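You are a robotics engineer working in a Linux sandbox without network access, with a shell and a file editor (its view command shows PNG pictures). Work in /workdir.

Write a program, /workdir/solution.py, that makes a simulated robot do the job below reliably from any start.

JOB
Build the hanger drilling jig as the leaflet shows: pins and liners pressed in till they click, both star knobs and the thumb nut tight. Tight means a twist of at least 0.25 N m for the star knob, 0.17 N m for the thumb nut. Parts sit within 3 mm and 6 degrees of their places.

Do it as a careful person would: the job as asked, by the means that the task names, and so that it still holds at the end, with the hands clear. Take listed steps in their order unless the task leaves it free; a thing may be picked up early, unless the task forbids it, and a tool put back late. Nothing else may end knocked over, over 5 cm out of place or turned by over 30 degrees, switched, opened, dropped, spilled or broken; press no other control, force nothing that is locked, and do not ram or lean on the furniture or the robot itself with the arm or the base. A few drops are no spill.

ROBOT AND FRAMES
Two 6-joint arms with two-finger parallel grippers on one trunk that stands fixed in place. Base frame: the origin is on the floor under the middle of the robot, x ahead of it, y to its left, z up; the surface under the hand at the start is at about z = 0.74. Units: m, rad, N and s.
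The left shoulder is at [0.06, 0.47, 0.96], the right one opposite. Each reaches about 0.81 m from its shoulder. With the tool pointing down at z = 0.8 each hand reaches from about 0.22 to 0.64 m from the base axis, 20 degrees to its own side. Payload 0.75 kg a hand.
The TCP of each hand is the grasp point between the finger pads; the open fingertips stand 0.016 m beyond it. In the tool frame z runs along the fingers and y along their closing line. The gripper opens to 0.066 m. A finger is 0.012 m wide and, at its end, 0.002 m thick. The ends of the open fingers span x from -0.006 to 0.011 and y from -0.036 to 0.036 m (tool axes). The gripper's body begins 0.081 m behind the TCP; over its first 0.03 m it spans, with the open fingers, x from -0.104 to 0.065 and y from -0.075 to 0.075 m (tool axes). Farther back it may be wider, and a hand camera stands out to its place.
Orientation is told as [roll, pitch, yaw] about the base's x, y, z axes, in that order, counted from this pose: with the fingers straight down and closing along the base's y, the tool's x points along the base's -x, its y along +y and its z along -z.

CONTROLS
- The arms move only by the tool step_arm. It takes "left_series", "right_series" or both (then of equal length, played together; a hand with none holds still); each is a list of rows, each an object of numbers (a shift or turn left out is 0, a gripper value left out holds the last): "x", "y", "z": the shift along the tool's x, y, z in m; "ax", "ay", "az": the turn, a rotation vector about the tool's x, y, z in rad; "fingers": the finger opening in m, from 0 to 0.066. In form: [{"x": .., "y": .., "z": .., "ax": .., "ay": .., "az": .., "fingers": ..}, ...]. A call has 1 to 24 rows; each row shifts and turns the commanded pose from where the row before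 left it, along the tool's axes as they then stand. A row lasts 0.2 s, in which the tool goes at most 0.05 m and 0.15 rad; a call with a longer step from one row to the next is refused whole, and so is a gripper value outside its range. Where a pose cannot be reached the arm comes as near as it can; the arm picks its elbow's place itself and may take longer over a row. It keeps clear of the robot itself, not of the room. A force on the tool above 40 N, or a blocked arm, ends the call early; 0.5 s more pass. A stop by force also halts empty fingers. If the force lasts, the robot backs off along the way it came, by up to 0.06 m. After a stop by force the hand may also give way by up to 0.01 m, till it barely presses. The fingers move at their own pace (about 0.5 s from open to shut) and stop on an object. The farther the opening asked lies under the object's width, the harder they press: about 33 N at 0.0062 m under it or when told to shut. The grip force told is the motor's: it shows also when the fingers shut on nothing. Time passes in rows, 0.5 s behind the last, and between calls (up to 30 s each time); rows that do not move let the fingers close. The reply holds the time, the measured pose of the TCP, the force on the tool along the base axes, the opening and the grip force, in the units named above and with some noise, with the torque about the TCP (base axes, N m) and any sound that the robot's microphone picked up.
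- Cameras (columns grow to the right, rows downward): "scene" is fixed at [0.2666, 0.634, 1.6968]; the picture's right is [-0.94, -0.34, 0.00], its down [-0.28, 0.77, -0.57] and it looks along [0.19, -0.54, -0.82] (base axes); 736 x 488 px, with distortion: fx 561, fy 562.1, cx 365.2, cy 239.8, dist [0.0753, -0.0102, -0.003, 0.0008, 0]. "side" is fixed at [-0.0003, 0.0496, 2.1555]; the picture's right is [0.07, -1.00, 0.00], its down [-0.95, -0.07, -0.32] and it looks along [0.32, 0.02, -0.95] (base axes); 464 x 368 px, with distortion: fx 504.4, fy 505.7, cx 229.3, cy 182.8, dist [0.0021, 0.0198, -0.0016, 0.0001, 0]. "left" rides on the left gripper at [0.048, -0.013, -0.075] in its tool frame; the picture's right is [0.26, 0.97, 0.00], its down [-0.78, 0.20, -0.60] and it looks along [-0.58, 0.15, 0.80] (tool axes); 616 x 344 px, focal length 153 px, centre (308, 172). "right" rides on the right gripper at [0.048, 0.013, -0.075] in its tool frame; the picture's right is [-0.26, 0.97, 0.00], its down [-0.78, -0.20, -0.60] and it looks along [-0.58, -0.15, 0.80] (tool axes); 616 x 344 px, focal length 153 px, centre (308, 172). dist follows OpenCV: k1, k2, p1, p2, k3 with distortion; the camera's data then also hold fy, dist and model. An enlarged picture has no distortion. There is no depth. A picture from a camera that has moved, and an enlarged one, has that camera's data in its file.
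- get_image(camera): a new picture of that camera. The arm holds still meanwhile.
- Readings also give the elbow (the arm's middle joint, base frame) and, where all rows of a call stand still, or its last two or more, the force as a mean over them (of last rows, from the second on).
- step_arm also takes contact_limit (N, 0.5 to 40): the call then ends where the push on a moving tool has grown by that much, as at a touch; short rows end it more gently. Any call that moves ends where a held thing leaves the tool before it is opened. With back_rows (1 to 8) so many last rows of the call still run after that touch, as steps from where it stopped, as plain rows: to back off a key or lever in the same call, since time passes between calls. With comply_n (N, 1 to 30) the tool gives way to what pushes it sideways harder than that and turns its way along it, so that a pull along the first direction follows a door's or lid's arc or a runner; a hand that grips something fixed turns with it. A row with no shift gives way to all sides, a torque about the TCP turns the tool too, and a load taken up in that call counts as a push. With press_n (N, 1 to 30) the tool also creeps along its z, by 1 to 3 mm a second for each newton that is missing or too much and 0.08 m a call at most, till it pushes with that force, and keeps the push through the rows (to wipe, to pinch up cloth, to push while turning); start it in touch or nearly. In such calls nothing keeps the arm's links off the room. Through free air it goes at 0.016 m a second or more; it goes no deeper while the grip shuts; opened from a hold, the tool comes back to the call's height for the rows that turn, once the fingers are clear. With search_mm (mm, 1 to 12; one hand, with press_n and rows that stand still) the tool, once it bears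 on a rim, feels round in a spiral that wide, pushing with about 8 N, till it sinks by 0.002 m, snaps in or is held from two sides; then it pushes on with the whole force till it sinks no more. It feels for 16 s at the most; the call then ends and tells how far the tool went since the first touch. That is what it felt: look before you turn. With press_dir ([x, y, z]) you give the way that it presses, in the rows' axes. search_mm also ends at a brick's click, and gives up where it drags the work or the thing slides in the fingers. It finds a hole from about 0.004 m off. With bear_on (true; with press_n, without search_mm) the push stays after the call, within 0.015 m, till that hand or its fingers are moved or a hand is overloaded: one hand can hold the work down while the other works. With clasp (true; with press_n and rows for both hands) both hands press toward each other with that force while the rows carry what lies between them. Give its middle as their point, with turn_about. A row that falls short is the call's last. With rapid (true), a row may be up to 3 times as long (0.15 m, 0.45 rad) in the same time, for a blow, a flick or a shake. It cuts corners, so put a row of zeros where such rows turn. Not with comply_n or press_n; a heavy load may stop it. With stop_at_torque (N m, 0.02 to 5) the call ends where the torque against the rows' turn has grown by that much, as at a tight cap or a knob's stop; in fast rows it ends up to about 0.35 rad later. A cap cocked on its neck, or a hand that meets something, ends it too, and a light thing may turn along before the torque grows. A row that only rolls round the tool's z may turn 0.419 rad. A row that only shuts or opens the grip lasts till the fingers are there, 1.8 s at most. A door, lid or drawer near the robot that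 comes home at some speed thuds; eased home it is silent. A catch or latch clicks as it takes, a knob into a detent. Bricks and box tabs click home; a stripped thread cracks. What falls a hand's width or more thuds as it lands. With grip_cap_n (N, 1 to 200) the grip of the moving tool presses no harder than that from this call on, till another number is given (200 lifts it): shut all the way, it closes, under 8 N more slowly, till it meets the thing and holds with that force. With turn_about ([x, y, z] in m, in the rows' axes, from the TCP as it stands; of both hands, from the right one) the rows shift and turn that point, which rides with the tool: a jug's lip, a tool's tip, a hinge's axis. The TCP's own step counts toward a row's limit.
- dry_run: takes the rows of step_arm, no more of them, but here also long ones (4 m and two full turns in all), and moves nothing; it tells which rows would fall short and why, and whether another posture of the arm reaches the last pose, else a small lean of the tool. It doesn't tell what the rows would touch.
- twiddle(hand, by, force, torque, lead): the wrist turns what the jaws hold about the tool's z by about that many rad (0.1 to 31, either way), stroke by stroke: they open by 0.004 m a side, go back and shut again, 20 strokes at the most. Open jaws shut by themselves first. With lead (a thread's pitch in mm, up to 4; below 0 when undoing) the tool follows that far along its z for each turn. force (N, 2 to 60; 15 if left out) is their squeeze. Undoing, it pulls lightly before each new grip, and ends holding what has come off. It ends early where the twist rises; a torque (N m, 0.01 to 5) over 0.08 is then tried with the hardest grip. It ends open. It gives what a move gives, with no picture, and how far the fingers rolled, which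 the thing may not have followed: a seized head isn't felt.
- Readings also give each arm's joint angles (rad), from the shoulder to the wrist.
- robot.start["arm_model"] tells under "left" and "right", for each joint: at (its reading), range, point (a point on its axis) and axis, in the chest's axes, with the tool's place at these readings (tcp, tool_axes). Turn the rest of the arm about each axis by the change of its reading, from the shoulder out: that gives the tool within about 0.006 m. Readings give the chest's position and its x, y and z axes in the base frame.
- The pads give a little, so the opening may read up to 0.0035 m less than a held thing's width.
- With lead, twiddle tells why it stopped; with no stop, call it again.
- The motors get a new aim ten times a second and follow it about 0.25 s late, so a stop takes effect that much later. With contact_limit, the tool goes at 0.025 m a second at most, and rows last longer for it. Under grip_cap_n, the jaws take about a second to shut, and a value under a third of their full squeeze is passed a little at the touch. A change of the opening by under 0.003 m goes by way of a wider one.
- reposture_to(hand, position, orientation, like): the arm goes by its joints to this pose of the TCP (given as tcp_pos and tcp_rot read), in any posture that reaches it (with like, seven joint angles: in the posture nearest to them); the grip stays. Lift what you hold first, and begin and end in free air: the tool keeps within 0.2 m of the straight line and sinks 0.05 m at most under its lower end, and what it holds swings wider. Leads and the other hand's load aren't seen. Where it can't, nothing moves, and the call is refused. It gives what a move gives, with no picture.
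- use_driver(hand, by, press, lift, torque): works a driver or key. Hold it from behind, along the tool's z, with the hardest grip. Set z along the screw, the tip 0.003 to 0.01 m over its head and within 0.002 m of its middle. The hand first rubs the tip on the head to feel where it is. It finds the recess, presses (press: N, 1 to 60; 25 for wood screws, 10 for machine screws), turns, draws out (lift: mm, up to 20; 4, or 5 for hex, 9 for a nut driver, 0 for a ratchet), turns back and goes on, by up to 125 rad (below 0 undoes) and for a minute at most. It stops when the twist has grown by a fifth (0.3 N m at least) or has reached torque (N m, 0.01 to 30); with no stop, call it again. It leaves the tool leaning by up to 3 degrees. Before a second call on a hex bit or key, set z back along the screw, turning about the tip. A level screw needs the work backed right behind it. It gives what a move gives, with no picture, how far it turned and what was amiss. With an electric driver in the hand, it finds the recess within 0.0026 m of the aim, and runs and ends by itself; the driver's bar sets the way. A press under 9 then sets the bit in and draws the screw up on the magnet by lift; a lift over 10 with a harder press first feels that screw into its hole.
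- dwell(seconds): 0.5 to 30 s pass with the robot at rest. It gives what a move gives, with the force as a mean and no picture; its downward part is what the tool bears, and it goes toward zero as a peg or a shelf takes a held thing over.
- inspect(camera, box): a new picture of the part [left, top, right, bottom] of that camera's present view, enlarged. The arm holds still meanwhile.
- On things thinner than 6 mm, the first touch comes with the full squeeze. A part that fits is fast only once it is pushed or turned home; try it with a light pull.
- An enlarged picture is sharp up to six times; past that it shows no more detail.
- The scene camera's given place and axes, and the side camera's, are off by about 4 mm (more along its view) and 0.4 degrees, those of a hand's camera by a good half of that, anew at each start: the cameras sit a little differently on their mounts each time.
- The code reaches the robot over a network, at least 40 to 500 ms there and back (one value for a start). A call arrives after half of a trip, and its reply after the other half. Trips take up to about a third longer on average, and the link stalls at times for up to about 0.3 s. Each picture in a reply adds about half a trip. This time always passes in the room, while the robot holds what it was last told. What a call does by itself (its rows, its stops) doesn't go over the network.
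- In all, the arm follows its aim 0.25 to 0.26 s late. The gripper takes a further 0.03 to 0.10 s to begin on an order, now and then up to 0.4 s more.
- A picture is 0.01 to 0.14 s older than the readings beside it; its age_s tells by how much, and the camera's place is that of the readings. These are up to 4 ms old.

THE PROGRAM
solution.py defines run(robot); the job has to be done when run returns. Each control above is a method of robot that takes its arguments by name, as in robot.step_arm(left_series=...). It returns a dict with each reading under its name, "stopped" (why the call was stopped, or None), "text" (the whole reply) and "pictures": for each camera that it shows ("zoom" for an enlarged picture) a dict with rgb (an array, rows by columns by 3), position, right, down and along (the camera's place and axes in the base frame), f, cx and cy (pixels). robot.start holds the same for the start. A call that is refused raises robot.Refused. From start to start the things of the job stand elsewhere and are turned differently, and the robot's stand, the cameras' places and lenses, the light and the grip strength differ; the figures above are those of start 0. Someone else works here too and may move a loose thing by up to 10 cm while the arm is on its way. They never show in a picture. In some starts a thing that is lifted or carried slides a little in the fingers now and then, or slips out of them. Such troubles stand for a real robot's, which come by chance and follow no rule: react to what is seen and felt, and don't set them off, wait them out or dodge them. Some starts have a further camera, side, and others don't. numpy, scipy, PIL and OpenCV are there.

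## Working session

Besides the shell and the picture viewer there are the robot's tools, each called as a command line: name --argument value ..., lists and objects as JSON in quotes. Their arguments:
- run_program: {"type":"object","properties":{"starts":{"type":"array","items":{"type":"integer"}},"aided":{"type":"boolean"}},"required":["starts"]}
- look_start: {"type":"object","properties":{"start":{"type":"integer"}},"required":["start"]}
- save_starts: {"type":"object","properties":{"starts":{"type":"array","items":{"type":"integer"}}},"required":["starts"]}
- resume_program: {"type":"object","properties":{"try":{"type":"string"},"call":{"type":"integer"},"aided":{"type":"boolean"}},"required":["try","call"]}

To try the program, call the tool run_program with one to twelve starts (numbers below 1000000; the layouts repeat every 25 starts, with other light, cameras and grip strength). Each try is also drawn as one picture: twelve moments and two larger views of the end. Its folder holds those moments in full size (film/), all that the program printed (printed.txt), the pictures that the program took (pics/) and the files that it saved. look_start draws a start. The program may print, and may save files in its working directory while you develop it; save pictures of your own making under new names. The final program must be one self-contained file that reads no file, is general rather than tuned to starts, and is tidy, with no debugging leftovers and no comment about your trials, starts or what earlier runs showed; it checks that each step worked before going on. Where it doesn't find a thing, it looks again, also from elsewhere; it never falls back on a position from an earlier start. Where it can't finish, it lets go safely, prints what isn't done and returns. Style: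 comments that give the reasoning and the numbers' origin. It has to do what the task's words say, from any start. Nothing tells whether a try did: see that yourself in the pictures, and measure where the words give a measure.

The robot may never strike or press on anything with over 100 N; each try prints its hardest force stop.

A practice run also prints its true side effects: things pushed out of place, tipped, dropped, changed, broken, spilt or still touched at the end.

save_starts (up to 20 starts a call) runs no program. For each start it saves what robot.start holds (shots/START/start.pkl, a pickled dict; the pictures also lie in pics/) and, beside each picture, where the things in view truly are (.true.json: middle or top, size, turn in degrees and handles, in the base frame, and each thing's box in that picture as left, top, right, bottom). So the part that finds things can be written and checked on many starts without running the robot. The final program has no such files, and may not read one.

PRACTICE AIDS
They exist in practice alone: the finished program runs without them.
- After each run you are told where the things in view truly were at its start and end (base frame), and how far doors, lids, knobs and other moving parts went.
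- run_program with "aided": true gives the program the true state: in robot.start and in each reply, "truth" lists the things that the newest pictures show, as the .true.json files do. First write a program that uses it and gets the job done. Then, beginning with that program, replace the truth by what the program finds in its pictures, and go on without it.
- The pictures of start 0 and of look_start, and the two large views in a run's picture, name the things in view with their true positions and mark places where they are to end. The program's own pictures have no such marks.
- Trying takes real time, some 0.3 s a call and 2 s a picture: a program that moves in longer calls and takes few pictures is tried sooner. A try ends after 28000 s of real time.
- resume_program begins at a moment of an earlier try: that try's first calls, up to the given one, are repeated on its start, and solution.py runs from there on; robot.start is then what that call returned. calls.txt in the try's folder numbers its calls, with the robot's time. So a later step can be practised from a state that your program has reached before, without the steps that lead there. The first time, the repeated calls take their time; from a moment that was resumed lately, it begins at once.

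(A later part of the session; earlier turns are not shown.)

```bash
cd /workdir && ls && wc -l src/* && ls runs | tail -20 && free -m
```

```text
dev
pics
runs
shots
solution.py
src
src_bak1
start0
    80 src/a_geom.py
   143 src/b_shapes.py
   130 src/c_parts.py
   170 src/d_vision.py
   294 src/e_arm.py
    92 src/f_room.py
   101 src/g_setup.py
   127 src/h_plan.py
   185 src/i_fit.py
   166 src/j_find.py
   540 src/k_job.py
  2028 total
033_start115
034_start102
034_start110
034_start114
034_start116
034_start117
034_start118
034_start119
035_start200
035_start201
035_start202
035_start204
035_start205
035_start206
035_start207
035_start208
035_start209
035_start210
035_start212
035_start214
               total        used        free      shared  buff/cache   available
Mem:            3984         318        3701          13         176        3665
Swap:              0           0           0
```

```bash
cd /workdir && cat src/a_geom.py src/b_shapes.py src/c_parts.py
```

```text
"""Builds the hanger drilling jig.

The arms read their own pose some millimetres and degrees wrong, so each first calibrates itself
against the jig's base with its hand camera. Every thing is a small solid model whose outline is
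fitted to the edges in a picture. That finds the parts, tells how a part sits in the fingers and
checks that it has come to its place. Poses are 4 x 4 matrices, in metres; sizes are given in mm.
"""
import functools
import itertools
import re
import pickle, time  #DBG

import cv2
import numpy as np
from numpy.linalg import inv, norm
from scipy.ndimage import binary_erosion, gaussian_filter
from scipy.optimize import least_squares
from scipy.spatial import ConvexHull
from scipy.spatial.transform import Rotation

MM = 1e-3
DEG = np.pi / 180
TABLE = 0.74
X, Y, Z = 0, 1, 2


# ---------------------------------------------------------------- poses

def pose(place=(0, 0, 0), axes=np.eye(3)):
    T = np.eye(4)
    T[:3, :3], T[:3, 3] = axes, place
    return T


def shift(x=0, y=0, z=0):
    return pose((x, y, z))


def turn(axis, angle):
    """The turn about a coordinate axis; an array of angles gives an array of poses."""
    T = np.zeros(np.shape(angle) + (4, 4)) + np.eye(4)
    i, j = (axis + 1) % 3, (axis + 2) % 3
    T[..., i, i] = T[..., j, j] = np.cos(angle)
    T[..., j, i] = np.sin(angle)
    T[..., i, j] = -np.sin(angle)
    return T


def apply(T, points):
    return points @ np.swapaxes(T[..., :3, :3], -1, -2) + (T[:3, 3] if T.ndim == 2 else T[..., None, :3, 3])


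def nudge(T, step):
    """T shifted by step[:3] and turned about its own origin by step[3:], along the outer axes."""
    return pose(T[:3, 3] + step[:3], cv2.Rodrigues(np.asarray(step[3:], float))[0] @ T[:3, :3])


def gap(A, B):
    """The step that nudges B to A."""
    return np.r_[A[:3, 3] - B[:3, 3], Rotation.from_matrix(A[:3, :3] @ B[:3, :3].T).as_rotvec()]


def spread(*mm_and_degrees):
    return np.array(mm_and_degrees) * [MM, MM, MM, DEG, DEG, DEG]


def wrap(angle, period=2 * np.pi):
    return (angle + period / 2) % period - period / 2


def grid(*axes):
    return np.stack(np.meshgrid(*axes, indexing='ij'), -1)


DOWN = turn(Y, np.pi)


def leaning(yaw, lean):
    """The tool's axes with level jaws and the fingers leaning from straight down towards yaw."""
    return turn(Z, yaw) @ turn(Y, -lean) @ DOWN


# ---------------------------------------------------------------- solid models

class Box:
    def __init__(self, length, width, bottom, top, x=0, y=0):
        self.middle = np.array([x, y, (bottom + top) / 2]) * MM
        self.half = np.array([length, width, top - bottom]) * MM / 2

    def depth(self, points):
        """About how deep the points lie inside; negative outside."""
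        d = self.half - np.abs(points - self.middle)
        return np.minimum(np.minimum(d[..., 0], d[..., 1]), d[..., 2])

    def creases(self):
        """For each edge: points on it, its direction and two directions across it."""
        for k in range(3):
            along, a, b = np.roll(np.eye(3), -k, 0)
            n = int(self.half[k] / MM + 1.3)
            line = np.outer((np.arange(n) + 0.5) / n * 2 - 1, along)
            for i, j in itertools.product((-1, 1), repeat=2):
                yield np.broadcast_arrays(self.middle + (line + i * a + j * b) * self.half, along, a, b)

    def limbs(self, eye):
        return []


class Rod:
    """An upright cylinder with chamfers below and above; lobes make it a star of five."""

    def __init__(self, diameter, bottom, top, chamfers=(0, 0), x=0, y=0, lobes=0):
        r, (low, high) = diameter / 2, chamfers
        profile = [(r - low, bottom)] * (low > 0) + [(r, bottom + low), (r, top - high)]
        self.r, self.z = np.array(profile + [(r - high, top)] * (high > 0)).T * MM
        self.foot, self.lobes = np.array([x, y, 0]) * MM, lobes * MM

    def depth(self, points):
        x, y, z = np.moveaxis(points - self.foot, -1, 0)
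        r = np.interp(z, self.z, self.r)
        if self.lobes:
            r = r + self.lobes * np.cos(5 * np.arctan2(y, x))
        return np.minimum(r - np.hypot(x, y), np.minimum(z - self.z[0], self.z[-1] - z))

    def creases(self):
        n = 12 * int(self.r.max() / MM / 3 + 1.6)
        a = np.arange(n)[:, None] * 2 * np.pi / n
        out, round_ = np.c_[np.cos(a), np.sin(a), 0 * a], np.c_[-np.sin(a), np.cos(a), 0 * a]
        for r, z in zip(self.r, self.z):
            r = r + self.lobes * np.cos(5 * a)
            along = round_ * r - out * 5 * self.lobes * np.sin(5 * a)
            yield np.broadcast_arrays(self.foot + out * r + [0, 0, z], along, out, np.eye(3)[Z])

    def limbs(self, eye):
        """Points on the two upright lines where the wall turns away from the eye."""
        x, y, _ = eye - self.foot
        r = self.r.max()
        if self.lobes or np.hypot(x, y) <= r:
            return []
        low, high = self.z[self.r == r]
        n = int((high - low) / MM / 1.5 + 0.8)
        heights = np.outer(low + (high - low) * (np.arange(n) + 0.5) / n, [0, 0, 1])
        angles = np.arctan2(y, x) + np.arccos(r / np.hypot(x, y)) * np.array([-1, 1])
        return [self.foot + heights + [r * np.cos(a), r * np.sin(a), 0] for a in angles]


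class Shape:
    """Bodies, less cuts, plus posts that stand in the cuts."""

    def __init__(self, bodies, cuts=(), posts=()):
        self.bodies, self.cuts, self.posts = bodies, cuts, posts
        creases = [c for b in (*bodies, *cuts, *posts) for c in b.creases()]
        points, along, a, b = map(np.vstack, zip(*creases))
        # A crease is real where the solid fills neither none, half nor all of a ring round it.
        ring = (np.arange(8) + 0.5) * np.pi / 4
        inside = sum(self.depth(points + 0.3 * MM * (np.cos(t) * a + np.sin(t) * b)) > 0 for t in ring)
        self.points, self.along = points[inside % 4 > 0], along[inside % 4 > 0]
        self.low, self.high = self.points.min(0), self.points.max(0)
        self.all_points = points  #DBG

    def depth(self, points):
        d = np.max([b.depth(points) for b in self.bodies], 0)
        for b in self.cuts:
            d = np.minimum(d, -b.depth(points))
        for b in self.posts:
            d = np.maximum(d, b.depth(points))
        return d

    def edges(self, eye):
        points = np.vstack([self.points] + [p for b in (*self.bodies, *self.posts) for p in b.limbs(eye)])
        return points, np.vstack([self.along, np.tile([0, 0, 1], (len(points) - len(self.points), 1))])

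    def hides(self, points, eye):
        """Which points lie behind the shape; each ray is sampled within the bounding box."""
        rays = eye - points + 1e-9
        a, b = (self.low - points) / rays, (self.high - points) / rays
        near, far = np.minimum(a, b).max(1).clip(0), np.maximum(a, b).min(1).clip(None, 1)
        hidden = far > near
        if hidden.any():
            t = near[hidden, None] + (far - near)[hidden, None] * np.linspace(0.1, 1, 24) ** 2
            samples = points[hidden, None] + t[..., None] * rays[hidden, None]
            hidden[hidden] = (self.depth(samples) > 0.12 * MM).any(1)
        return hidden


class Group:
    """Shapes with their poses, taken as one rigid thing."""

    def __init__(self, members):
        self.members = members

    def edges(self, eye):
        found = [(s.edges(apply(inv(T), eye)), T) for s, T in self.members]
        return (np.vstack([apply(T, points) for (points, _), T in found]),
                np.vstack([along @ T[:3, :3].T for (_, along), T in found]))

    def hides(self, points, eye):
        hidden = np.zeros(len(points), bool)
        for shape, T in self.members:
            back = inv(T)
            hidden[~hidden] = shape.hides(apply(back, points[~hidden]), apply(back, eye))
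        return hidden


class Convex:
    def __init__(self, corners):
        self.planes = ConvexHull(corners).equations

    def hides(self, points, eye):
        a = points @ self.planes[:, :3].T + self.planes[:, 3]
        b = self.planes[:, :3] @ eye + self.planes[:, 3]
        t = a / (a - b + 1e-12)
        return np.where(b < a, t, 0).max(1).clip(0) < np.where(b > a, t, 1).min(1).clip(None, 1)


def finger_shapes(opening):
    """The fingers in the tool's frame, a little too large, as what blocks the hand camera's view."""
    sections = [(-2.5, 12.5, -1.5, 4.5, 17), (-22, 23, 3, 28, -38), (-29, 31, 4, 30, -52), (-29, 31, 4, 30, -70)]
    shapes = []
    for side in (-1, 1):
        rings = [np.array([(x, side * (opening / 2 / MM + y), z) for x in (x0, x1) for y in (y0, y1)]) * MM
                 for x0, x1, y0, y1, z in sections]
        shapes += [(Convex(np.vstack(piece)), np.eye(4)) for piece in (rings[:2], rings[1:])]
    return Group(shapes)


# ---------------------------------------------------------------- the kit, as measured in close-up pictures

def skin(shape, step=1.5 * MM):
    """Points all over a shape's surface."""
    points = grid(*(np.linspace(a + 1e-4, b - 1e-4, int((b - a) / step) + 2) for a, b in zip(shape.low, shape.high)))
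    inside = shape.depth(points) > 0
    return points[inside & ~binary_erosion(inside)]


def core(shape, count=120):
    """Some points well inside a shape."""
    points = np.random.default_rng(0).uniform(shape.low, shape.high, (50 * count, 3))
    return points[shape.depth(points) > 2 * MM][:count]


class Kind:
    """A sort of part, upright, with its origin under its middle.

    ways: in how many turns about its axis it looks the same (0: it is round).
    grips: where the pads may take it, best first: (height, width, poses of the closing line from y).
        The last ones, from end to end or from corner to corner, only serve to shift one that lies awkwardly.
    rests: how else it can lie on a table, as turns (axis, degrees).
    reversible: it looks the same upside down.
    weight: in N, for the sag of the arm; the heavy ones are reckoned as aluminium.
    """

    def __init__(self, name, colour, shape, ways=0, grips=(), rests=(), reversible=False, weight=0.4):
        self.name, self.colour, self.shape, self.ways, self.grips = name, colour, shape, ways, grips
        self.skin, self.core, self.weight = skin(shape), core(shape), weight
        self.middle = np.array([0, 0, shape.high[2] / 2])
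        self.radius = norm(shape.points - self.middle, axis=1).max()
        self.rests = [self.tipped(*rest) for rest in [(X, 0), *rests]]
        self.leans = [self.tipped(axis, angle) for axis in (Y, X)[:1 + (ways == 2)] for angle in (15, 30, 45, 60)]
        spins = turn(Z, np.arange(ways or 72) * 2 * np.pi / (ways or 72))
        self.fine_twins = np.vstack([spins] + reversible * [spins @ shift(*2 * self.middle) @ turn(X, np.pi)])
        self.twins = self.fine_twins[::1 if ways else 3]

    def tipped(self, axis, degrees):
        """The pose, turned so, with the middle over the origin and the lowest point level with it."""
        T = turn(axis, degrees * DEG) @ shift(*-self.middle)
        return shift(z=-apply(T, self.shape.points)[:, 2].min()) @ T


BOTH = (-1, 1)
BASE = Kind('base', 'grey', Shape(
    [Box(170, 230, 0.5, 17.6)] + [Rod(8, 17, 18.5, x=i * 73, y=j * 103) for i in BOTH for j in BOTH],
    [Box(131.5, 41.3, 6, 17.6), Box(34, 74, 6, 17.6)] + [Box(61.6, 27.6, 15, 17.6, y=j * 85) for j in BOTH]
    + [Rod(10, 3, 17.6, x=70, y=j * 45) for j in BOTH],
    [Rod(9.8, 10, 92.5, (0, 1), y=j * 85) for j in BOTH]))
RACK = Kind('rack', 'wood', Shape(
    [Box(165, 105, 0.4, 23.3)], [Rod(d, 3, 23.3, x=x, y=j * 31) for x, d in ((-60, 21), (0, 14.5), (60, 10)) for j in BOTH]), 1)

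ACROSS = [np.eye(4)]
ENDWISE = [turn(X, k * np.pi / 2) for k in BOTH]
ASIDE = [shift(2.5 * MM)]  # a little off the axis, where the fingertips would else touch something
PIN = Kind('stop pin', 'grey', Shape([Rod(10, 0, 11.5, (1, 0)), Rod(16, 11.5, 40, (0.6, 1.5))]),
           0, [(29, 16, ACROSS), (22, 16, ACROSS), (29, 16, ASIDE), (35, 16, ACROSS), (20, 40, [ASIDE[0] @ ENDWISE[0]])],
           [(Y, 90), (Y, 180)])
STRIP = Kind('backing strip', 'wood', Shape([Box(130, 39.8, 0.4, 11.6)]),
             2, [(7, 40, ACROSS), (8.5, 40, ACROSS), (6, 12, ENDWISE)], [(X, 90)], True)
RISER = Kind('riser', 'blue', Shape([Box(60, 26, 0, 47.8)], [Rod(11.6, 0, 47.8)]),
             2, [(35, 26, ACROSS), (24, 26, ACROSS), (24, 48, ENDWISE), (43, 26, ACROSS), (43, 26, [shift(k * 16 * MM) for k in BOTH])],
             [(X, 90), (Y, 90)], True, 1.9)
# The plate hangs level from its own stud, which the jaws can take from any side.
PLATE = Kind('guide plate', 'red', Shape(
    [Box(50, 200, 0.3, 11.6), Box(140, 50, 0.3, 11.6)],
    [Box(41.3, 21.2, 9, 11.6)] + [Rod(11, 0.3, 11.6, y=j * 85) for j in BOTH] + [Rod(20, 0.3, 11.6, x=j * 45) for j in BOTH],
    [Rod(5.4, 9, 35.8, (0, 0.6))]), 2, [(22, 6, turn(Z, np.arange(0, 180, 15) * DEG))], weight=4.3)
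WASHER = Kind('washer', 'grey', Shape([Rod(25, 0, 8, (0.7, 0.7))], [Rod(10.8, 0, 8)]),
              0, [(6.5, 25, ACROSS), (8.3, 25, ACROSS), (4, 25, ACROSS)], [(Y, 90)], True)
# A star knob is held between a lobe and the hollow opposite.
KNOB = Kind('star knob', 'grey', Shape([Rod(21.8, 0, 15.7), Rod(38.3, 15.7, 28, (0, 3.3), lobes=1.85)]),
            5, [(20.5, 38.5, [shift(1.8 * MM) @ turn(Z, k * np.pi / 2) for k in BOTH])], [(Y, 90), (Y, 180)])
LINER = Kind('liner', 'yellow', Shape([Rod(19.9, 0, 12.2, (0.8, 0)), Rod(26, 12.2, 19.7, (0, 0.7))], [Rod(14.3, 0, 19.7)]),
             0, [(18.5, 26, ACROSS), (20.3, 26, ACROSS), (16, 26, ACROSS), (20.3, 26, ASIDE), (10, 20, ENDWISE[:1]),
                 (10, 29, [shift(y=1.5 * MM) @ turn(X, 40 * DEG)])],
             [(Y, 90), (Y, 76), (Y, 180)])
BUSHING = Kind('bushing', 'grey', Shape(
    [Rod(14.1, 0, 19.3, (0.8, 0)), Rod(32, 19.3, 23, (0, 0.7)), Rod(23.8, 23, 37, (0, 0.7))], [Rod(9, 0, 37)]),
    0, [(31.5, 24, ACROSS), (21, 32, ACROSS), (35, 24, ACROSS), (31.5, 24, ASIDE), (6, 14, ACROSS),
        (18.5, 41, [shift(y=2.5 * MM) @ turn(X, 63 * DEG)])], [(Y, 106), (Y, 180)])
KEEPER = Kind('keeper bar', 'yellow', Shape([Box(39.7, 20, 0, 16.1), Box(64, 20, 16.1, 20.9)], [Rod(7.1, 0, 20.9)]),
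              2, [(13, 20, ACROSS), (10.5, 21, ENDWISE)], [(X, 90), (Y, 180)])
NUT = Kind('thumb nut', 'yellow', Shape([Rod(18.5, 0, 8), Rod(25, 8, 17.8, (0, 0.7))], [Rod(6.4, 0, 17.8)]),
           0, [(13, 25, ACROSS), (15, 25, ACROSS), (9, 18, ENDWISE[:1]), (9, 28, [shift(y=1.5 * MM) @ turn(X, 39 * DEG)])],
           [(Y, 90), (Y, 180)])
KINDS = [PIN, STRIP, RISER, PLATE, WASHER, KNOB, LINER, BUSHING, KEEPER, NUT]


class Place:
    """Where a part belongs on its holder. It goes the last depth (mm) down a hole or a stud."""

    def __init__(self, kind, holder, x, y, z, depth):
        self.kind, self.holder, self.T, self.depth = kind, holder, shift(x * MM, y * MM, z * MM), depth * MM


# The leaflet's steps in their order. The base's studs end 93.5 mm over the table, the risers at
# 64 mm and the plate at 76 mm; the plate's own stud ends 35.8 mm over its underside.
STEPS = [[Place(PIN, BASE, 70, j * 45, 6.2, 11.5) for j in BOTH],
         [Place(STRIP, BASE, 0, 0, 6, 11.5)],
         [Place(RISER, BASE, 0, j * 85, 15, 78.5) for j in BOTH],
         [Place(PLATE, BASE, 0, 0, 64, 29.5)],
         [Place(WASHER, BASE, 0, j * 85, 76, 17.5) for j in BOTH],
         [Place(KNOB, BASE, 0, j * 85, 84, 9.5) for j in BOTH],
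         [Place(LINER, PLATE, j * 45, 0, -0.4, 12.2) for j in BOTH],
         [Place(BUSHING, PLATE, j * 45, 0, 0.8, 19.3) for j in BOTH],
         [Place(KEEPER, PLATE, 0, 0, 9, 26.8)],
         [Place(NUT, PLATE, 0, 0, 29.9, 5.9)]]
PLACES = sum(STEPS, [])
PRESSED = (PIN, LINER)
# The threads are M10 and M6: the pitch, the twist (N m) that the job calls tight, and how far
# under its width the part is gripped while it runs down (about 5 N a millimetre).
SCREWED = {KNOB: (1.5 * MM, 0.25, 2.5 * MM), NUT: (1 * MM, 0.17, 5 * MM)}


class Part:
    """place: where it has been put in. home: it is also down, clicked or tight."""

    def __init__(self, kind, T):
        self.kind, self.T, self.place, self.home, self.lost, self.tamped = kind, T, None, False, False, 0

    @property
    def middle(self):
        return apply(self.T, self.kind.middle)

    @property
    def skin(self):
        return apply(self.T, self.kind.skin)
```

```bash
cd /workdir && cat src/d_vision.py src/e_arm.py
```

```text
# ---------------------------------------------------------------- fitting outlines to pictures

class View:
    """A picture without distortion, its camera's pose and the things that block its sight."""

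    def __init__(self, picture):
        self.rgb, self.f = picture['rgb'], picture['f']
        self.centre = np.array([picture['cx'], picture['cy']]) - 0.5
        self.size = np.array(self.rgb.shape[1::-1])
        u, _, v = np.linalg.svd(np.transpose([picture[k] for k in ('right', 'down', 'along')]))
        self.T = pose(picture['position'], u @ v)
        self.blockers = []  # (shape, pose in the camera's frame)
        # In logarithms, an edge has the same strength in any light.
        self.log = cv2.GaussianBlur(np.log(self.rgb.astype(np.float32) + 25), (0, 0), 0.8)
        self.maps, self.unexplained = {}, np.ones(self.rgb.shape[:2], np.uint8)
        self.colours, self.q = None, None  # q: the joint angles at which a hand's camera took it

    def pixel(self, points):
        c = (points - self.T[:3, 3]) @ self.T[:3, :3]
        return self.f * c[..., :2] / np.maximum(c[..., 2:], 1e-3) + self.centre

    def sees(self, points, others=()):
        uv = self.pixel(points)
        seen = ((uv > 2) & (uv < self.size - 3)).all(-1)
        front = Group([(shape, self.T @ T) for shape, T in self.blockers] + list(others))
        seen[seen] = ~front.hides(points[seen], self.T[:3, 3])
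        return seen

    def outline(self, shape, T, others=()):
        """The shape's visible edge points, with their pixels and the normals there."""
        points, along = shape.edges(apply(inv(T), self.T[:3, 3]))
        points, along = apply(T, points), along @ T[:3, :3].T
        seen = self.sees(points, [(shape, T), *others])
        points, along = points[seen], along[seen]
        uv = self.pixel(points)
        t = self.pixel(points + 1e-4 * along / norm(along, axis=1, keepdims=True)) - uv
        return points, uv, t[:, ::-1] * [-1, 1] / (norm(t, axis=1, keepdims=True) + 1e-9)

    def slopes(self, points, normals, origin):
        """How far each edge point's pixel moves along its normal as the thing is nudged."""
        c = (points - self.T[:3, 3]) @ self.T[:3, :3]
        d = np.c_[normals, -(normals * c[:, :2]).sum(1) / c[:, 2]] * self.f / c[:, 2:] @ self.T[:3, :3].T
        return np.c_[d, np.cross(points - origin, d)]

    def edges_across(self, uv, normals, reach):
        """The strength (0 to 1) and offset of the edges met along each normal."""
        steps = np.arange(-reach - 2, reach + 3)
        line = 0
        for aside in (-1.5, 0, 1.5):
            at = (uv + aside * normals[:, ::-1] * [1, -1])[:, None] + steps[:, None] * normals[:, None]
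            line = line + cv2.remap(self.log, at.astype(np.float32), None, cv2.INTER_LINEAR,
                                    borderMode=cv2.BORDER_REPLICATE) / 3
        change = (line[:, 2:] - line[:, :-2]) / 2
        grey = change.mean(-1)
        # Changes of colour count double: shadows make none.
        g = np.sqrt(grey ** 2 + 4 * ((change - grey[..., None]) ** 2).sum(-1))
        a, b, c = g[:, :-2], g[:, 1:-1], g[:, 2:]
        peak = (b > a) & (b >= c)
        offset = steps[2:-2] + np.where(peak, (a - c) / (2 * (a - 2 * b + c) - 1e-9), 0)
        return peak * b ** 2 / (b ** 2 + FAINT ** 2), offset

    def explain(self, shapes):
        """Keeps the edges of things that are known from attracting a search for others."""
        drawn = np.ones_like(self.unexplained)
        for shape, T in shapes:
            drawn[tuple(np.rint(self.outline(shape, T)[1]).astype(int).T[::-1])] = 0
        self.maps, self.unexplained = {}, cv2.erode(drawn, np.ones((5, 5), np.uint8))

    def edge_maps(self, cell):
        """Edge strength in eight directions, pooled over cells of that many pixels."""
        if cell not in self.maps:
            mix = np.float32([[1 / 3, 1 / 3, 1 / 3], [1.41, -1.41, 0], [0.82, 0.82, -1.63]])
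            gx, gy = (cv2.Sobel(self.log, -1, *order, scale=1 / 8) @ mix.T for order in ((1, 0), (0, 1)))
            u, v = (gx * gx - gy * gy).sum(-1), 2 * (gx * gy).sum(-1)
            strength, double_angle = np.hypot(u, v), np.arctan2(v, u)
            strength *= self.unexplained / (strength + FAINT ** 2)
            maps = []
            for k in range(8):
                e = cv2.blur(strength * np.maximum(np.cos(double_angle - k * np.pi / 4), 0) ** 2, (2, 2))
                e = cv2.dilate(e, np.ones((cell | 1, cell | 1), np.uint8))[cell // 2::cell, cell // 2::cell]
                maps.append(np.pad(cv2.GaussianBlur(e, (0, 0), 0.6), 1))
            self.maps[cell] = np.array(maps)
        return self.maps[cell]

    def agreement(self, uv, normals, cell):
        """The pooled edge strength at these pixels; nothing outside the picture."""
        maps = self.edge_maps(cell)
        u, v = np.moveaxis(np.clip(uv / cell + 1, 0, np.array(maps.shape[:0:-1]) - 1).astype(int), -1, 0)
        return maps[np.rint(np.arctan2(normals[:, 1], normals[:, 0]) / np.pi * 8).astype(int) % 8, v, u]


FAINT = 0.025  # an edge of this slope, in log brightness a pixel, counts half: about twice the grain


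class Fit:
    """Draws a shape's outline onto the edges in the views, starting at T.

    sigma tells how far it may lie from prior (or T), along the given axes. score is the share of
    the outline that ends on an edge, and weight the inverse covariance of the pose.
    """

    def __init__(self, views, shape, T, sigma, others=(), reaches=(12, 6, 4), prior=None, axes=np.eye(3)):
        prior = T if prior is None else prior
        frame = np.kron(np.eye(2), axes)
        belief = frame @ np.diag(sigma ** -2) @ frame.T
        self.T, self.score, self.weight, self.count = T, 0, belief, 0
        for reach in reaches:
            seen = [(view, *view.outline(shape, self.T, others)) for view in views]
            seen = [(view.slopes(points, normals, self.T[:3, 3]), *view.edges_across(uv, normals, reach))
                    for view, points, uv, normals in seen if len(points) >= 12]
            if not seen:
                return
            slopes, strength, offset = map(np.vstack, zip(*seen))
            step, strayed = np.zeros(6), gap(self.T, prior)
            # Each point is drawn to all edges near it at first, and in the end only to the nearest.
            for blur in np.geomspace(reach / 2, max(reach / 10, 0.8), 8):
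                miss = offset - (slopes @ step)[:, None]
                pull = strength * np.exp(-miss ** 2 / (2 * blur ** 2))
                total = pull.sum(1)
                # Neighbouring points share their errors, so four count as one.
                weighted = slopes.T * (total / (total + 0.3) / blur ** 2 / 4)
                self.weight = weighted @ slopes + belief
                force = weighted @ ((pull * miss).sum(1) / (total + 1e-9)) - belief @ (step + strayed)
                step = step + np.linalg.solve(self.weight, force)
            self.T = nudge(self.T, step)
        miss = offset - (slopes @ step)[:, None]
        self.chance = np.mean([(strength * np.exp(-(miss - d) ** 2 / (2 * 1.2 ** 2))).max(1).mean() for d in (-3.5, 3.5)])  #DBG
        self.score, self.count = (strength * np.exp(-miss ** 2 / (2 * 1.2 ** 2))).max(1).mean(), len(miss)


def sweep(views, shape, T, shifts, coarse, others=()):
    """How well the outline agrees with the edges for each shift of T, to within coarse metres."""
    total, count = np.zeros(len(shifts)), 0
    for view in views:
        points, _, normals = view.outline(shape, T, others)
        if len(points) >= 12:
            cell = int(np.clip(coarse * view.f / norm(points.mean(0) - view.T[:3, 3]), 2, 8))
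            every = len(points) // 150 + 1
            points, normals = points[::every], normals[::every]
            total += view.agreement(view.pixel(points + shifts[:, None]), normals, cell).sum(1)
            count += len(points)
    return total / max(count, 1)


def peaks(scores, shifts, apart, most):
    """The indices of the best scores whose shifts lie apart."""
    scores, found = scores.copy(), []
    while len(found) < most and scores.max(initial=0) > 0:
        found.append(scores.argmax())
        scores[norm(shifts - shifts[found[-1]], axis=1) < apart] = 0
    return found


def level_shifts(reach, step):
    steps = np.arange(-reach, reach + step / 2, step)
    return grid(steps, steps, [0]).reshape(-1, 3)


def locate(views, shape, guesses, sigma, reach, step, others=(), most=3, axes=np.eye(3)):
    """The best fit among those that start within reach of a guessed pose, along the first two axes."""
    shifts, starts = level_shifts(reach, step) @ axes.T, []
    for T in guesses:
        scores = sweep(views, shape, T, shifts, step, others)
        starts += [(scores[k], shift(*shifts[k]) @ T) for k in peaks(scores, shifts, 2.5 * step, most)]
    starts = [start for _, start in sorted(starts, key=lambda s: -s[0])[:most]] or guesses[:1]
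    wide = int(np.clip(2 * step * views[0].f / norm(starts[0][:3, 3] - views[0].T[:3, 3]), 6, 24))
    return max((Fit(views, shape, start, sigma, others, (wide, wide // 2 + 2, 4), axes=axes) for start in starts),
               key=lambda fit: fit.score)


# ---------------------------------------------------------------- the arms

# Link lengths and joint limits from robot.start['arm_model']; its third joint is a dummy.
ELBOW, FOREARM, HAND = (0.05955, 0, 0.3), 0.3, 0.1997
UPPER_ARM, STRAIGHT = norm(ELBOW), np.arctan2(ELBOW[0], ELBOW[2])
LIMITS = np.array([[-3.05, -1.81, STRAIGHT, -3.05, -1.83, -3.05], [3.05, 1.22, 3.10, 3.05, 2.19, 3.05]])
STIFFNESS = np.array([43, 265, 227, 10, 37, 10])  # N m a radian, from the forces read in test pushes
FULL_OPENING = 0.066
PAD = np.array([5, 0, 10]) * MM  # the middle of the patch with which a finger holds


def shoulder(side):
    return shift(0.06, 0.47 * side, 0.96)


def forward(side, q):
    """The tool's pose at joint angles q; side is 1 for the left arm and -1 for the right."""
    q = np.moveaxis(q, -1, 0)
    return (shoulder(side) @ turn(Z, -side * q[0]) @ turn(Y, q[1]) @ shift(*ELBOW)
            @ turn(Y, q[2] - np.pi / 2) @ shift(FOREARM) @ turn(X, -side * q[3]) @ turn(Y, q[4])
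            @ turn(X, -side * q[5]) @ shift(HAND) @ turn(Y, np.pi / 2))


def backward(side, T, like=None):
    """Joint angles for T. Beyond reach the elbow is straight.

    Of the wrist's two postures it takes the one nearer to like, or else the one bent downwards
    unless that rolls the forearm almost over.
    """
    x, y, z = np.moveaxis(T[..., :3, 3] - HAND * T[..., :3, 2] - shoulder(side)[:3, 3], -1, 0)
    bend = np.arccos(np.clip((x * x + y * y + z * z - UPPER_ARM ** 2 - FOREARM ** 2) / (2 * UPPER_ARM * FOREARM), -1, 1))
    swing = np.arctan2(y, x)
    raised = np.arctan2(np.hypot(x, y), z) - np.arctan2(FOREARM * np.sin(bend), UPPER_ARM + FOREARM * np.cos(bend))
    M = turn(Y, np.pi / 2 - raised - bend) @ turn(Z, -swing) @ T @ turn(Y, -np.pi / 2)
    roll, pitch = -side * np.arctan2(M[..., 1, 0], -M[..., 2, 0]), np.arccos(M[..., 0, 0].clip(-1, 1))
    twist = -side * np.arctan2(M[..., 0, 1], M[..., 0, 2])
    flip = np.abs(roll) > 2.2 if like is None else np.abs(wrap(roll - like[3])) > np.pi / 2
    return np.stack([-side * swing, raised - STRAIGHT, bend + STRAIGHT, wrap(roll + np.pi * flip),
                     np.where(flip, -pitch, pitch), wrap(twist + np.pi * flip)], -1)


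def lever(q):
    """How far out from the shoulder the wrist is."""
    return UPPER_ARM * np.sin(q[..., 1] + STRAIGHT) + FOREARM * np.sin(q[..., 1] + q[..., 2])


class Mishap(Exception):
    """A step has not gone as planned, and is to be tried anew."""


class Arm:
    # What the readings leave out, and about how large it is: each joint's zero (6), the shoulder's
    # pose relative to the jig (6), the camera's seat on the hand (6) and the links' bending (3).
    DOUBT = np.r_[[0.05] * 6, spread(8, 8, 4, 0.3, 0.35, 0.5), spread(2.5, 2.5, 2.5, 0.25, 0.25, 0.25), [0.01] * 3]

    def __init__(self, robot, name):
        self.robot, self.name, self.side = robot, name, 1 if name == 'left' else -1
        self.errors, self.sightings, self.tone = np.zeros(len(self.DOUBT)), [], None  # tone: the table's, to its camera
        self.clicked, self.part, self.held = False, None, None  # held: the part's pose in the tool's frame
        self.read(robot.start)
        self.command = forward(self.side, self.q)
        self.wide = View(robot.start['pictures'][name])
        self.seat = inv(self.command) @ self.wide.T

    def read(self, reply):
        own = {key[len(self.name) + 1:]: value for key, value in reply.items() if key.startswith(self.name)}
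        T = pose(own['tcp_pos'], Rotation.from_euler('xyz', own['tcp_rot']).as_matrix()) @ DOWN
        self.q = backward(self.side, T, np.delete(own['joint angles'], 2))
        self.opening, self.stopped, self.text = own['width'], reply['stopped'], reply['text']
        # A catch snaps as it takes, and pops if the part comes out again.
        for sound in re.findall('snap|click|pop', ''.join(re.findall('(?m)^heard.*', self.text))):
            self.clicked = sound != 'pop'
        self.force, self.torque = np.array(own['contact_force']), np.array(own['ft_torque'])
        self.reply = reply  #DBG
        CLOCK[0] = reply['time_s']  #DBG

    # -- the calibrated model

    def bending(self, q, errors):
        """Each joint's error: its zero, and a part that grows with the weight on it."""
        load = np.stack([lever(q) - 0.45, np.sin(q[..., 1] + q[..., 2]) - 0.8,
                         np.sin(q[..., 1] + q[..., 2] + q[..., 4]) - 0.4], -1)
        return errors[:6] + load * errors[18:] @ np.eye(6)[[1, 2, 4]]

    def stand(self, errors):
        return nudge(shoulder(self.side), errors[6:12]) @ inv(shoulder(self.side))

    def model(self, q, errors):
        return self.stand(errors) @ forward(self.side, q + self.bending(q, errors))

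    def joints(self, T, like=None):
        """The angles that the arm reads when the tool truly is at T."""
        q = backward(self.side, inv(self.stand(self.errors)) @ T, like)
        return q - self.bending(q - self.errors[:6], self.errors)

    def hand_at(self, q):
        return self.model(q, self.errors)

    @property
    def hand(self):
        return self.hand_at(self.q)

    @property
    def mount(self):
        return nudge(self.seat, self.errors[12:18])

    def calibrate(self, view, known, fit):
        """Adds a sighting of a thing whose pose is known, and refits the model to all sightings."""
        # However sharp the picture, the model itself is good to 0.3 mm and 0.1 degrees only.
        doubt = inv(fit.weight) + np.diag(spread(0.3, 0.3, 0.3, 0.1, 0.1, 0.1) ** 2)
        self.sightings.append((view.q, inv(view.T) @ fit.T, known, inv(np.linalg.cholesky(doubt))))
        q, seen, true, whiten = map(np.array, zip(*self.sightings))

        def misfit(scaled):
            errors = scaled * self.DOUBT
            T = self.model(q, errors) @ nudge(self.seat, errors[12:18]) @ seen
            turned = Rotation.from_matrix((T @ inv(true))[:, :3, :3]).as_rotvec()
            return np.r_[(whiten @ np.c_[(T - true)[:, :3, 3], turned][..., None]).ravel(), scaled]

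        result = least_squares(misfit, self.errors / self.DOUBT, loss='soft_l1', f_scale=3)
        self.errors = result.x * self.DOUBT
        self.misfit = misfit(result.x)[:-len(self.DOUBT)].reshape(-1, 6)  #DBG

    # -- the hand camera

    def rest(self):
        """The arm creeps on after a move, and a picture is older than the pose that comes with it."""
        self.read(self.robot.dwell(seconds=0.5))

    def look(self, point, radius):
        """An enlarged picture of what lies within radius of the point."""
        self.rest()
        self.wide.T = self.hand @ self.mount
        return self.view(self.wide.pixel(point + radius * np.vstack([np.eye(3), -np.eye(3)])))

    def view(self, pixels):
        view = enlarge(self.robot, self.name, self.wide.size, pixels)
        view.q = backward(self.side, view.T @ inv(self.seat), self.q)
        view.T = self.hand_at(view.q) @ self.mount
        view.blockers = [(finger_shapes(self.opening), inv(self.mount))]
        return view

    # -- moving

    def aim(self, q, heading, push=(0, 0, 0)):
        """The command that brings the joints to q, each coming along its heading, and there exerts push (N).

        Measured in free air: each joint comes to rest sag below its command, and friction stops it
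        a further band short of that.
        """
        sag = np.array([0, 0.041 * lever(q), 0.011, -0.001, 0.001, 0])
        band = np.array([0.004, 0.0265 * lever(q) + 0.001, 0.010, 0.003, 0.003, 0.006])
        pads = apply(forward(self.side, q + 1e-5 * np.eye(7, 6)), PAD[None])[:, 0]
        torques = (pads[:6] - pads[6]) / 1e-5 @ np.add(push, [0, 0, self.part.kind.weight if self.part else 0])
        return q - sag + band * np.clip(heading / [0.0005, 0.001, 0.001, 0.002, 0.002, 0.004], -1, 1) + torques / STIFFNESS

    def swing(self, q, extra=0, high=False):
        """Goes by the joints to q. A long swing may overshoot, so with high it aims as if from below."""
        aim = self.aim(q, np.where([0, high, 0, 0, 0, 0], -1, q - self.q)) + extra
        was = self.q  #DBG
        T = forward(self.side, aim)
        rpy = Rotation.from_matrix((T @ DOWN)[:3, :3]).as_euler('xyz')
        try:
            self.read(self.robot.reposture_to(hand=self.name, position=T[:3, 3].tolist(), orientation=rpy.tolist(),
                                              like=np.insert(aim, 2, 0).tolist()))
        except self.robot.Refused as refusal:
            raise Mishap(f'the {self.name} arm refused a move ({refusal})') from refusal
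        self.command = None if self.stopped else T
        note('swing', arm=self.name, was=was, want=q, aim=aim, got=self.q, force=self.force, torque=self.torque)  #DBG
        tell(self)  #DBG
        self.check()

    def check(self, touch_is_fine=False):
        if self.part and (self.opening < 2.5 * MM or 'left the tool' in (self.stopped or '')):
            part, self.part = self.part, None
            part.T, part.lost = self.hand @ self.held, True
            raise Mishap(f'the {part.kind.name} slipped out')
        if self.stopped and not (touch_is_fine and ('as much as was asked' in self.stopped or 'torque' in self.stopped)):
            raise Mishap(f'the {self.name} arm was stopped ({self.stopped})')

    def rows(self, aims, opening=None, rapid=False):
        """Rows for step_arm through these commands, within its limits of 0.05 m and 0.15 rad a row."""
        if self.command is None:
            self.swing(self.q)
        rows = []
        for aim in aims:
            start, step = self.command, gap(forward(self.side, aim), self.command)
            n = int(max(norm(step[:3]) / 0.045, norm(step[3:]) / 0.145) / (3 if rapid else 1)) + 1
            for k in range(n):
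                T = nudge(start, step * (k + 1) / n)
                row = dict(zip(('x', 'y', 'z', 'ax', 'ay', 'az'), gap(inv(self.command) @ T, np.eye(4)).tolist()))
                rows.append(row if opening is None else {**row, 'fingers': float(opening)})
                self.command = T
        return rows

    def play(self, rows, **options):
        for k in range(0, len(rows), 24):
            self.read(self.robot.step_arm(**{self.name + '_series': rows[k:k + 24]}, **options))
            tell(self)  #DBG
            if self.stopped or 'out of reach' in self.text:
                self.command = None
                break
        self.check('contact_limit' in options or 'stop_at_torque' in options)

    def aims(self, poses, was, push=(0, 0, 0)):
        aims = []
        for T in poses:
            q = self.joints(T, was)
            aims.append(self.aim(q, q - was, push))
            was = q
        return aims

    def line(self, T, pace):
        """The commands for going straight to T, by pace a row."""
        start, step = self.hand, gap(T, self.hand)
        n = int(max(norm(step[:3]) / pace, norm(step[3:]) / 0.12)) + 1
        return self.aims([nudge(start, step * (k + 1) / n) for k in range(n)], self.q)

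    def glide(self, T, pace=12 * MM, opening=None, **options):
        self.play(self.rows(self.line(T, pace), opening), **options)

    def lower(self, T):
        """Goes slowly down to T; tells whether nothing stopped it. Friction alone reads up to 15 N."""
        self.glide(T, 5 * MM, contact_limit=22)
        return not self.stopped

    def settle(self, T, within=MM, tries=3):
        """Corrects the pose till the pads, or the held part's foot, are that near sideways; height matters less.

        Every move ends with a scatter of about 0.7 mm, so much less than a millimetre is not to be had.
        """
        q, extra, before = self.joints(T, self.q), 0, 0
        point = self.held if self.part else pose(PAD)
        for _ in range(tries):
            off = gap(T @ point, self.hand @ point)
            if norm(off[:2]) < within and abs(off[2]) < 1.5 * within and norm(off[3:]) < 20 * within:
                break
            # A joint that stays short on the same side needs more than the usual push.
            short = q - self.q
            extra, before = np.where(short * before > 0, extra + short / 2, 0), short
            self.swing(q, extra)
        note('settle', tries=_, off=gap(T, self.hand))  #DBG

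    def grip(self, opening, **options):
        self.play([{'fingers': float(opening)}], **options)

    def off(self, goal):
        """How far the held part is from the goal."""
        return gap(self.hand @ self.held, goal)

    def tool(self, goal, height=0):
        """The tool's pose that has the held part that high over the goal."""
        return shift(z=height) @ goal @ inv(self.held)


def enlarge(robot, camera, size, pixels):
    """The least enlargement, six times at most, of a camera's picture that holds these pixels."""
    low, high = pixels.min(0).clip(0, size), pixels.max(0).clip(0, size)
    span = size * max(((high - low) / size).max(), 1 / 6)
    corner = np.clip((low + high - span) / 2, 0, size - span)
    box = np.rint(np.r_[corner, corner + span]).astype(int).tolist()
    return View(robot.inspect(camera=camera, box=box)['pictures']['zoom'])
#DBG{

CLOCK, LOG, BEGAN = [0], [], time.time()
np.set_printoptions(precision=1, suppress=True, linewidth=200)
SAID = []
def say(*words): SAID.append(' '.join(map(str, ('%6.1f' % CLOCK[0], *words))))
def tell(arm):
    lines = [l for l in arm.text.splitlines() if not l.startswith(('left_', 'right_', 'chest', 'time_s', 'left joints', 'right joints', 'stops so far', 'stopped in'))]
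    if lines or arm.stopped: say('   >>', arm.stopped, lines)
def note(tag, **data): LOG.append(dict(tag=tag, t=CLOCK[0], **data))
def mmdeg(g): return np.r_[g[:3] / MM, g[3:] / DEG]
def pack(view):
    return dict(jpg=cv2.imencode('.jpg', view.rgb, [cv2.IMWRITE_JPEG_QUALITY, 97, cv2.IMWRITE_JPEG_SAMPLING_FACTOR, cv2.IMWRITE_JPEG_SAMPLING_FACTOR_444])[1], T=view.T, f=view.f, centre=view.centre, q=getattr(view, 'q', None),
                blockers=[([(m.planes) for m, _ in s.members] if isinstance(s, Group) else None, T) for s, T in view.blockers])
def unpack(d):
    v = View(dict(rgb=cv2.imdecode(d['jpg'], 1), f=d['f'], cx=d['centre'][0] + .5, cy=d['centre'][1] + .5, position=d['T'][:3, 3], right=d['T'][:3, 0], down=d['T'][:3, 1], along=d['T'][:3, 2]))
    v.q = d['q']
    for planes, T in d['blockers']:
        if planes is None: continue
        members = []
        for p in planes:
            c = Convex.__new__(Convex); c.planes = p; members.append((c, np.eye(4)))
        v.blockers.append((Group(members), T))
    return v
def dump(): pickle.dump(LOG, open('log.pkl', 'wb')); open('say.txt', 'w').write('\n'.join(SAID) + '\n'); print('sim', round(CLOCK[0]), 'real', round(time.time() - BEGAN))
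#DBG}
#DBG{
def show(arm, goal, tag=''):
    say('   ', tag, mmdeg(arm.off(goal)), 'F', arm.force, 'M', arm.torque * 10, 'w %.1f' % (arm.opening / MM))
#DBG}
```

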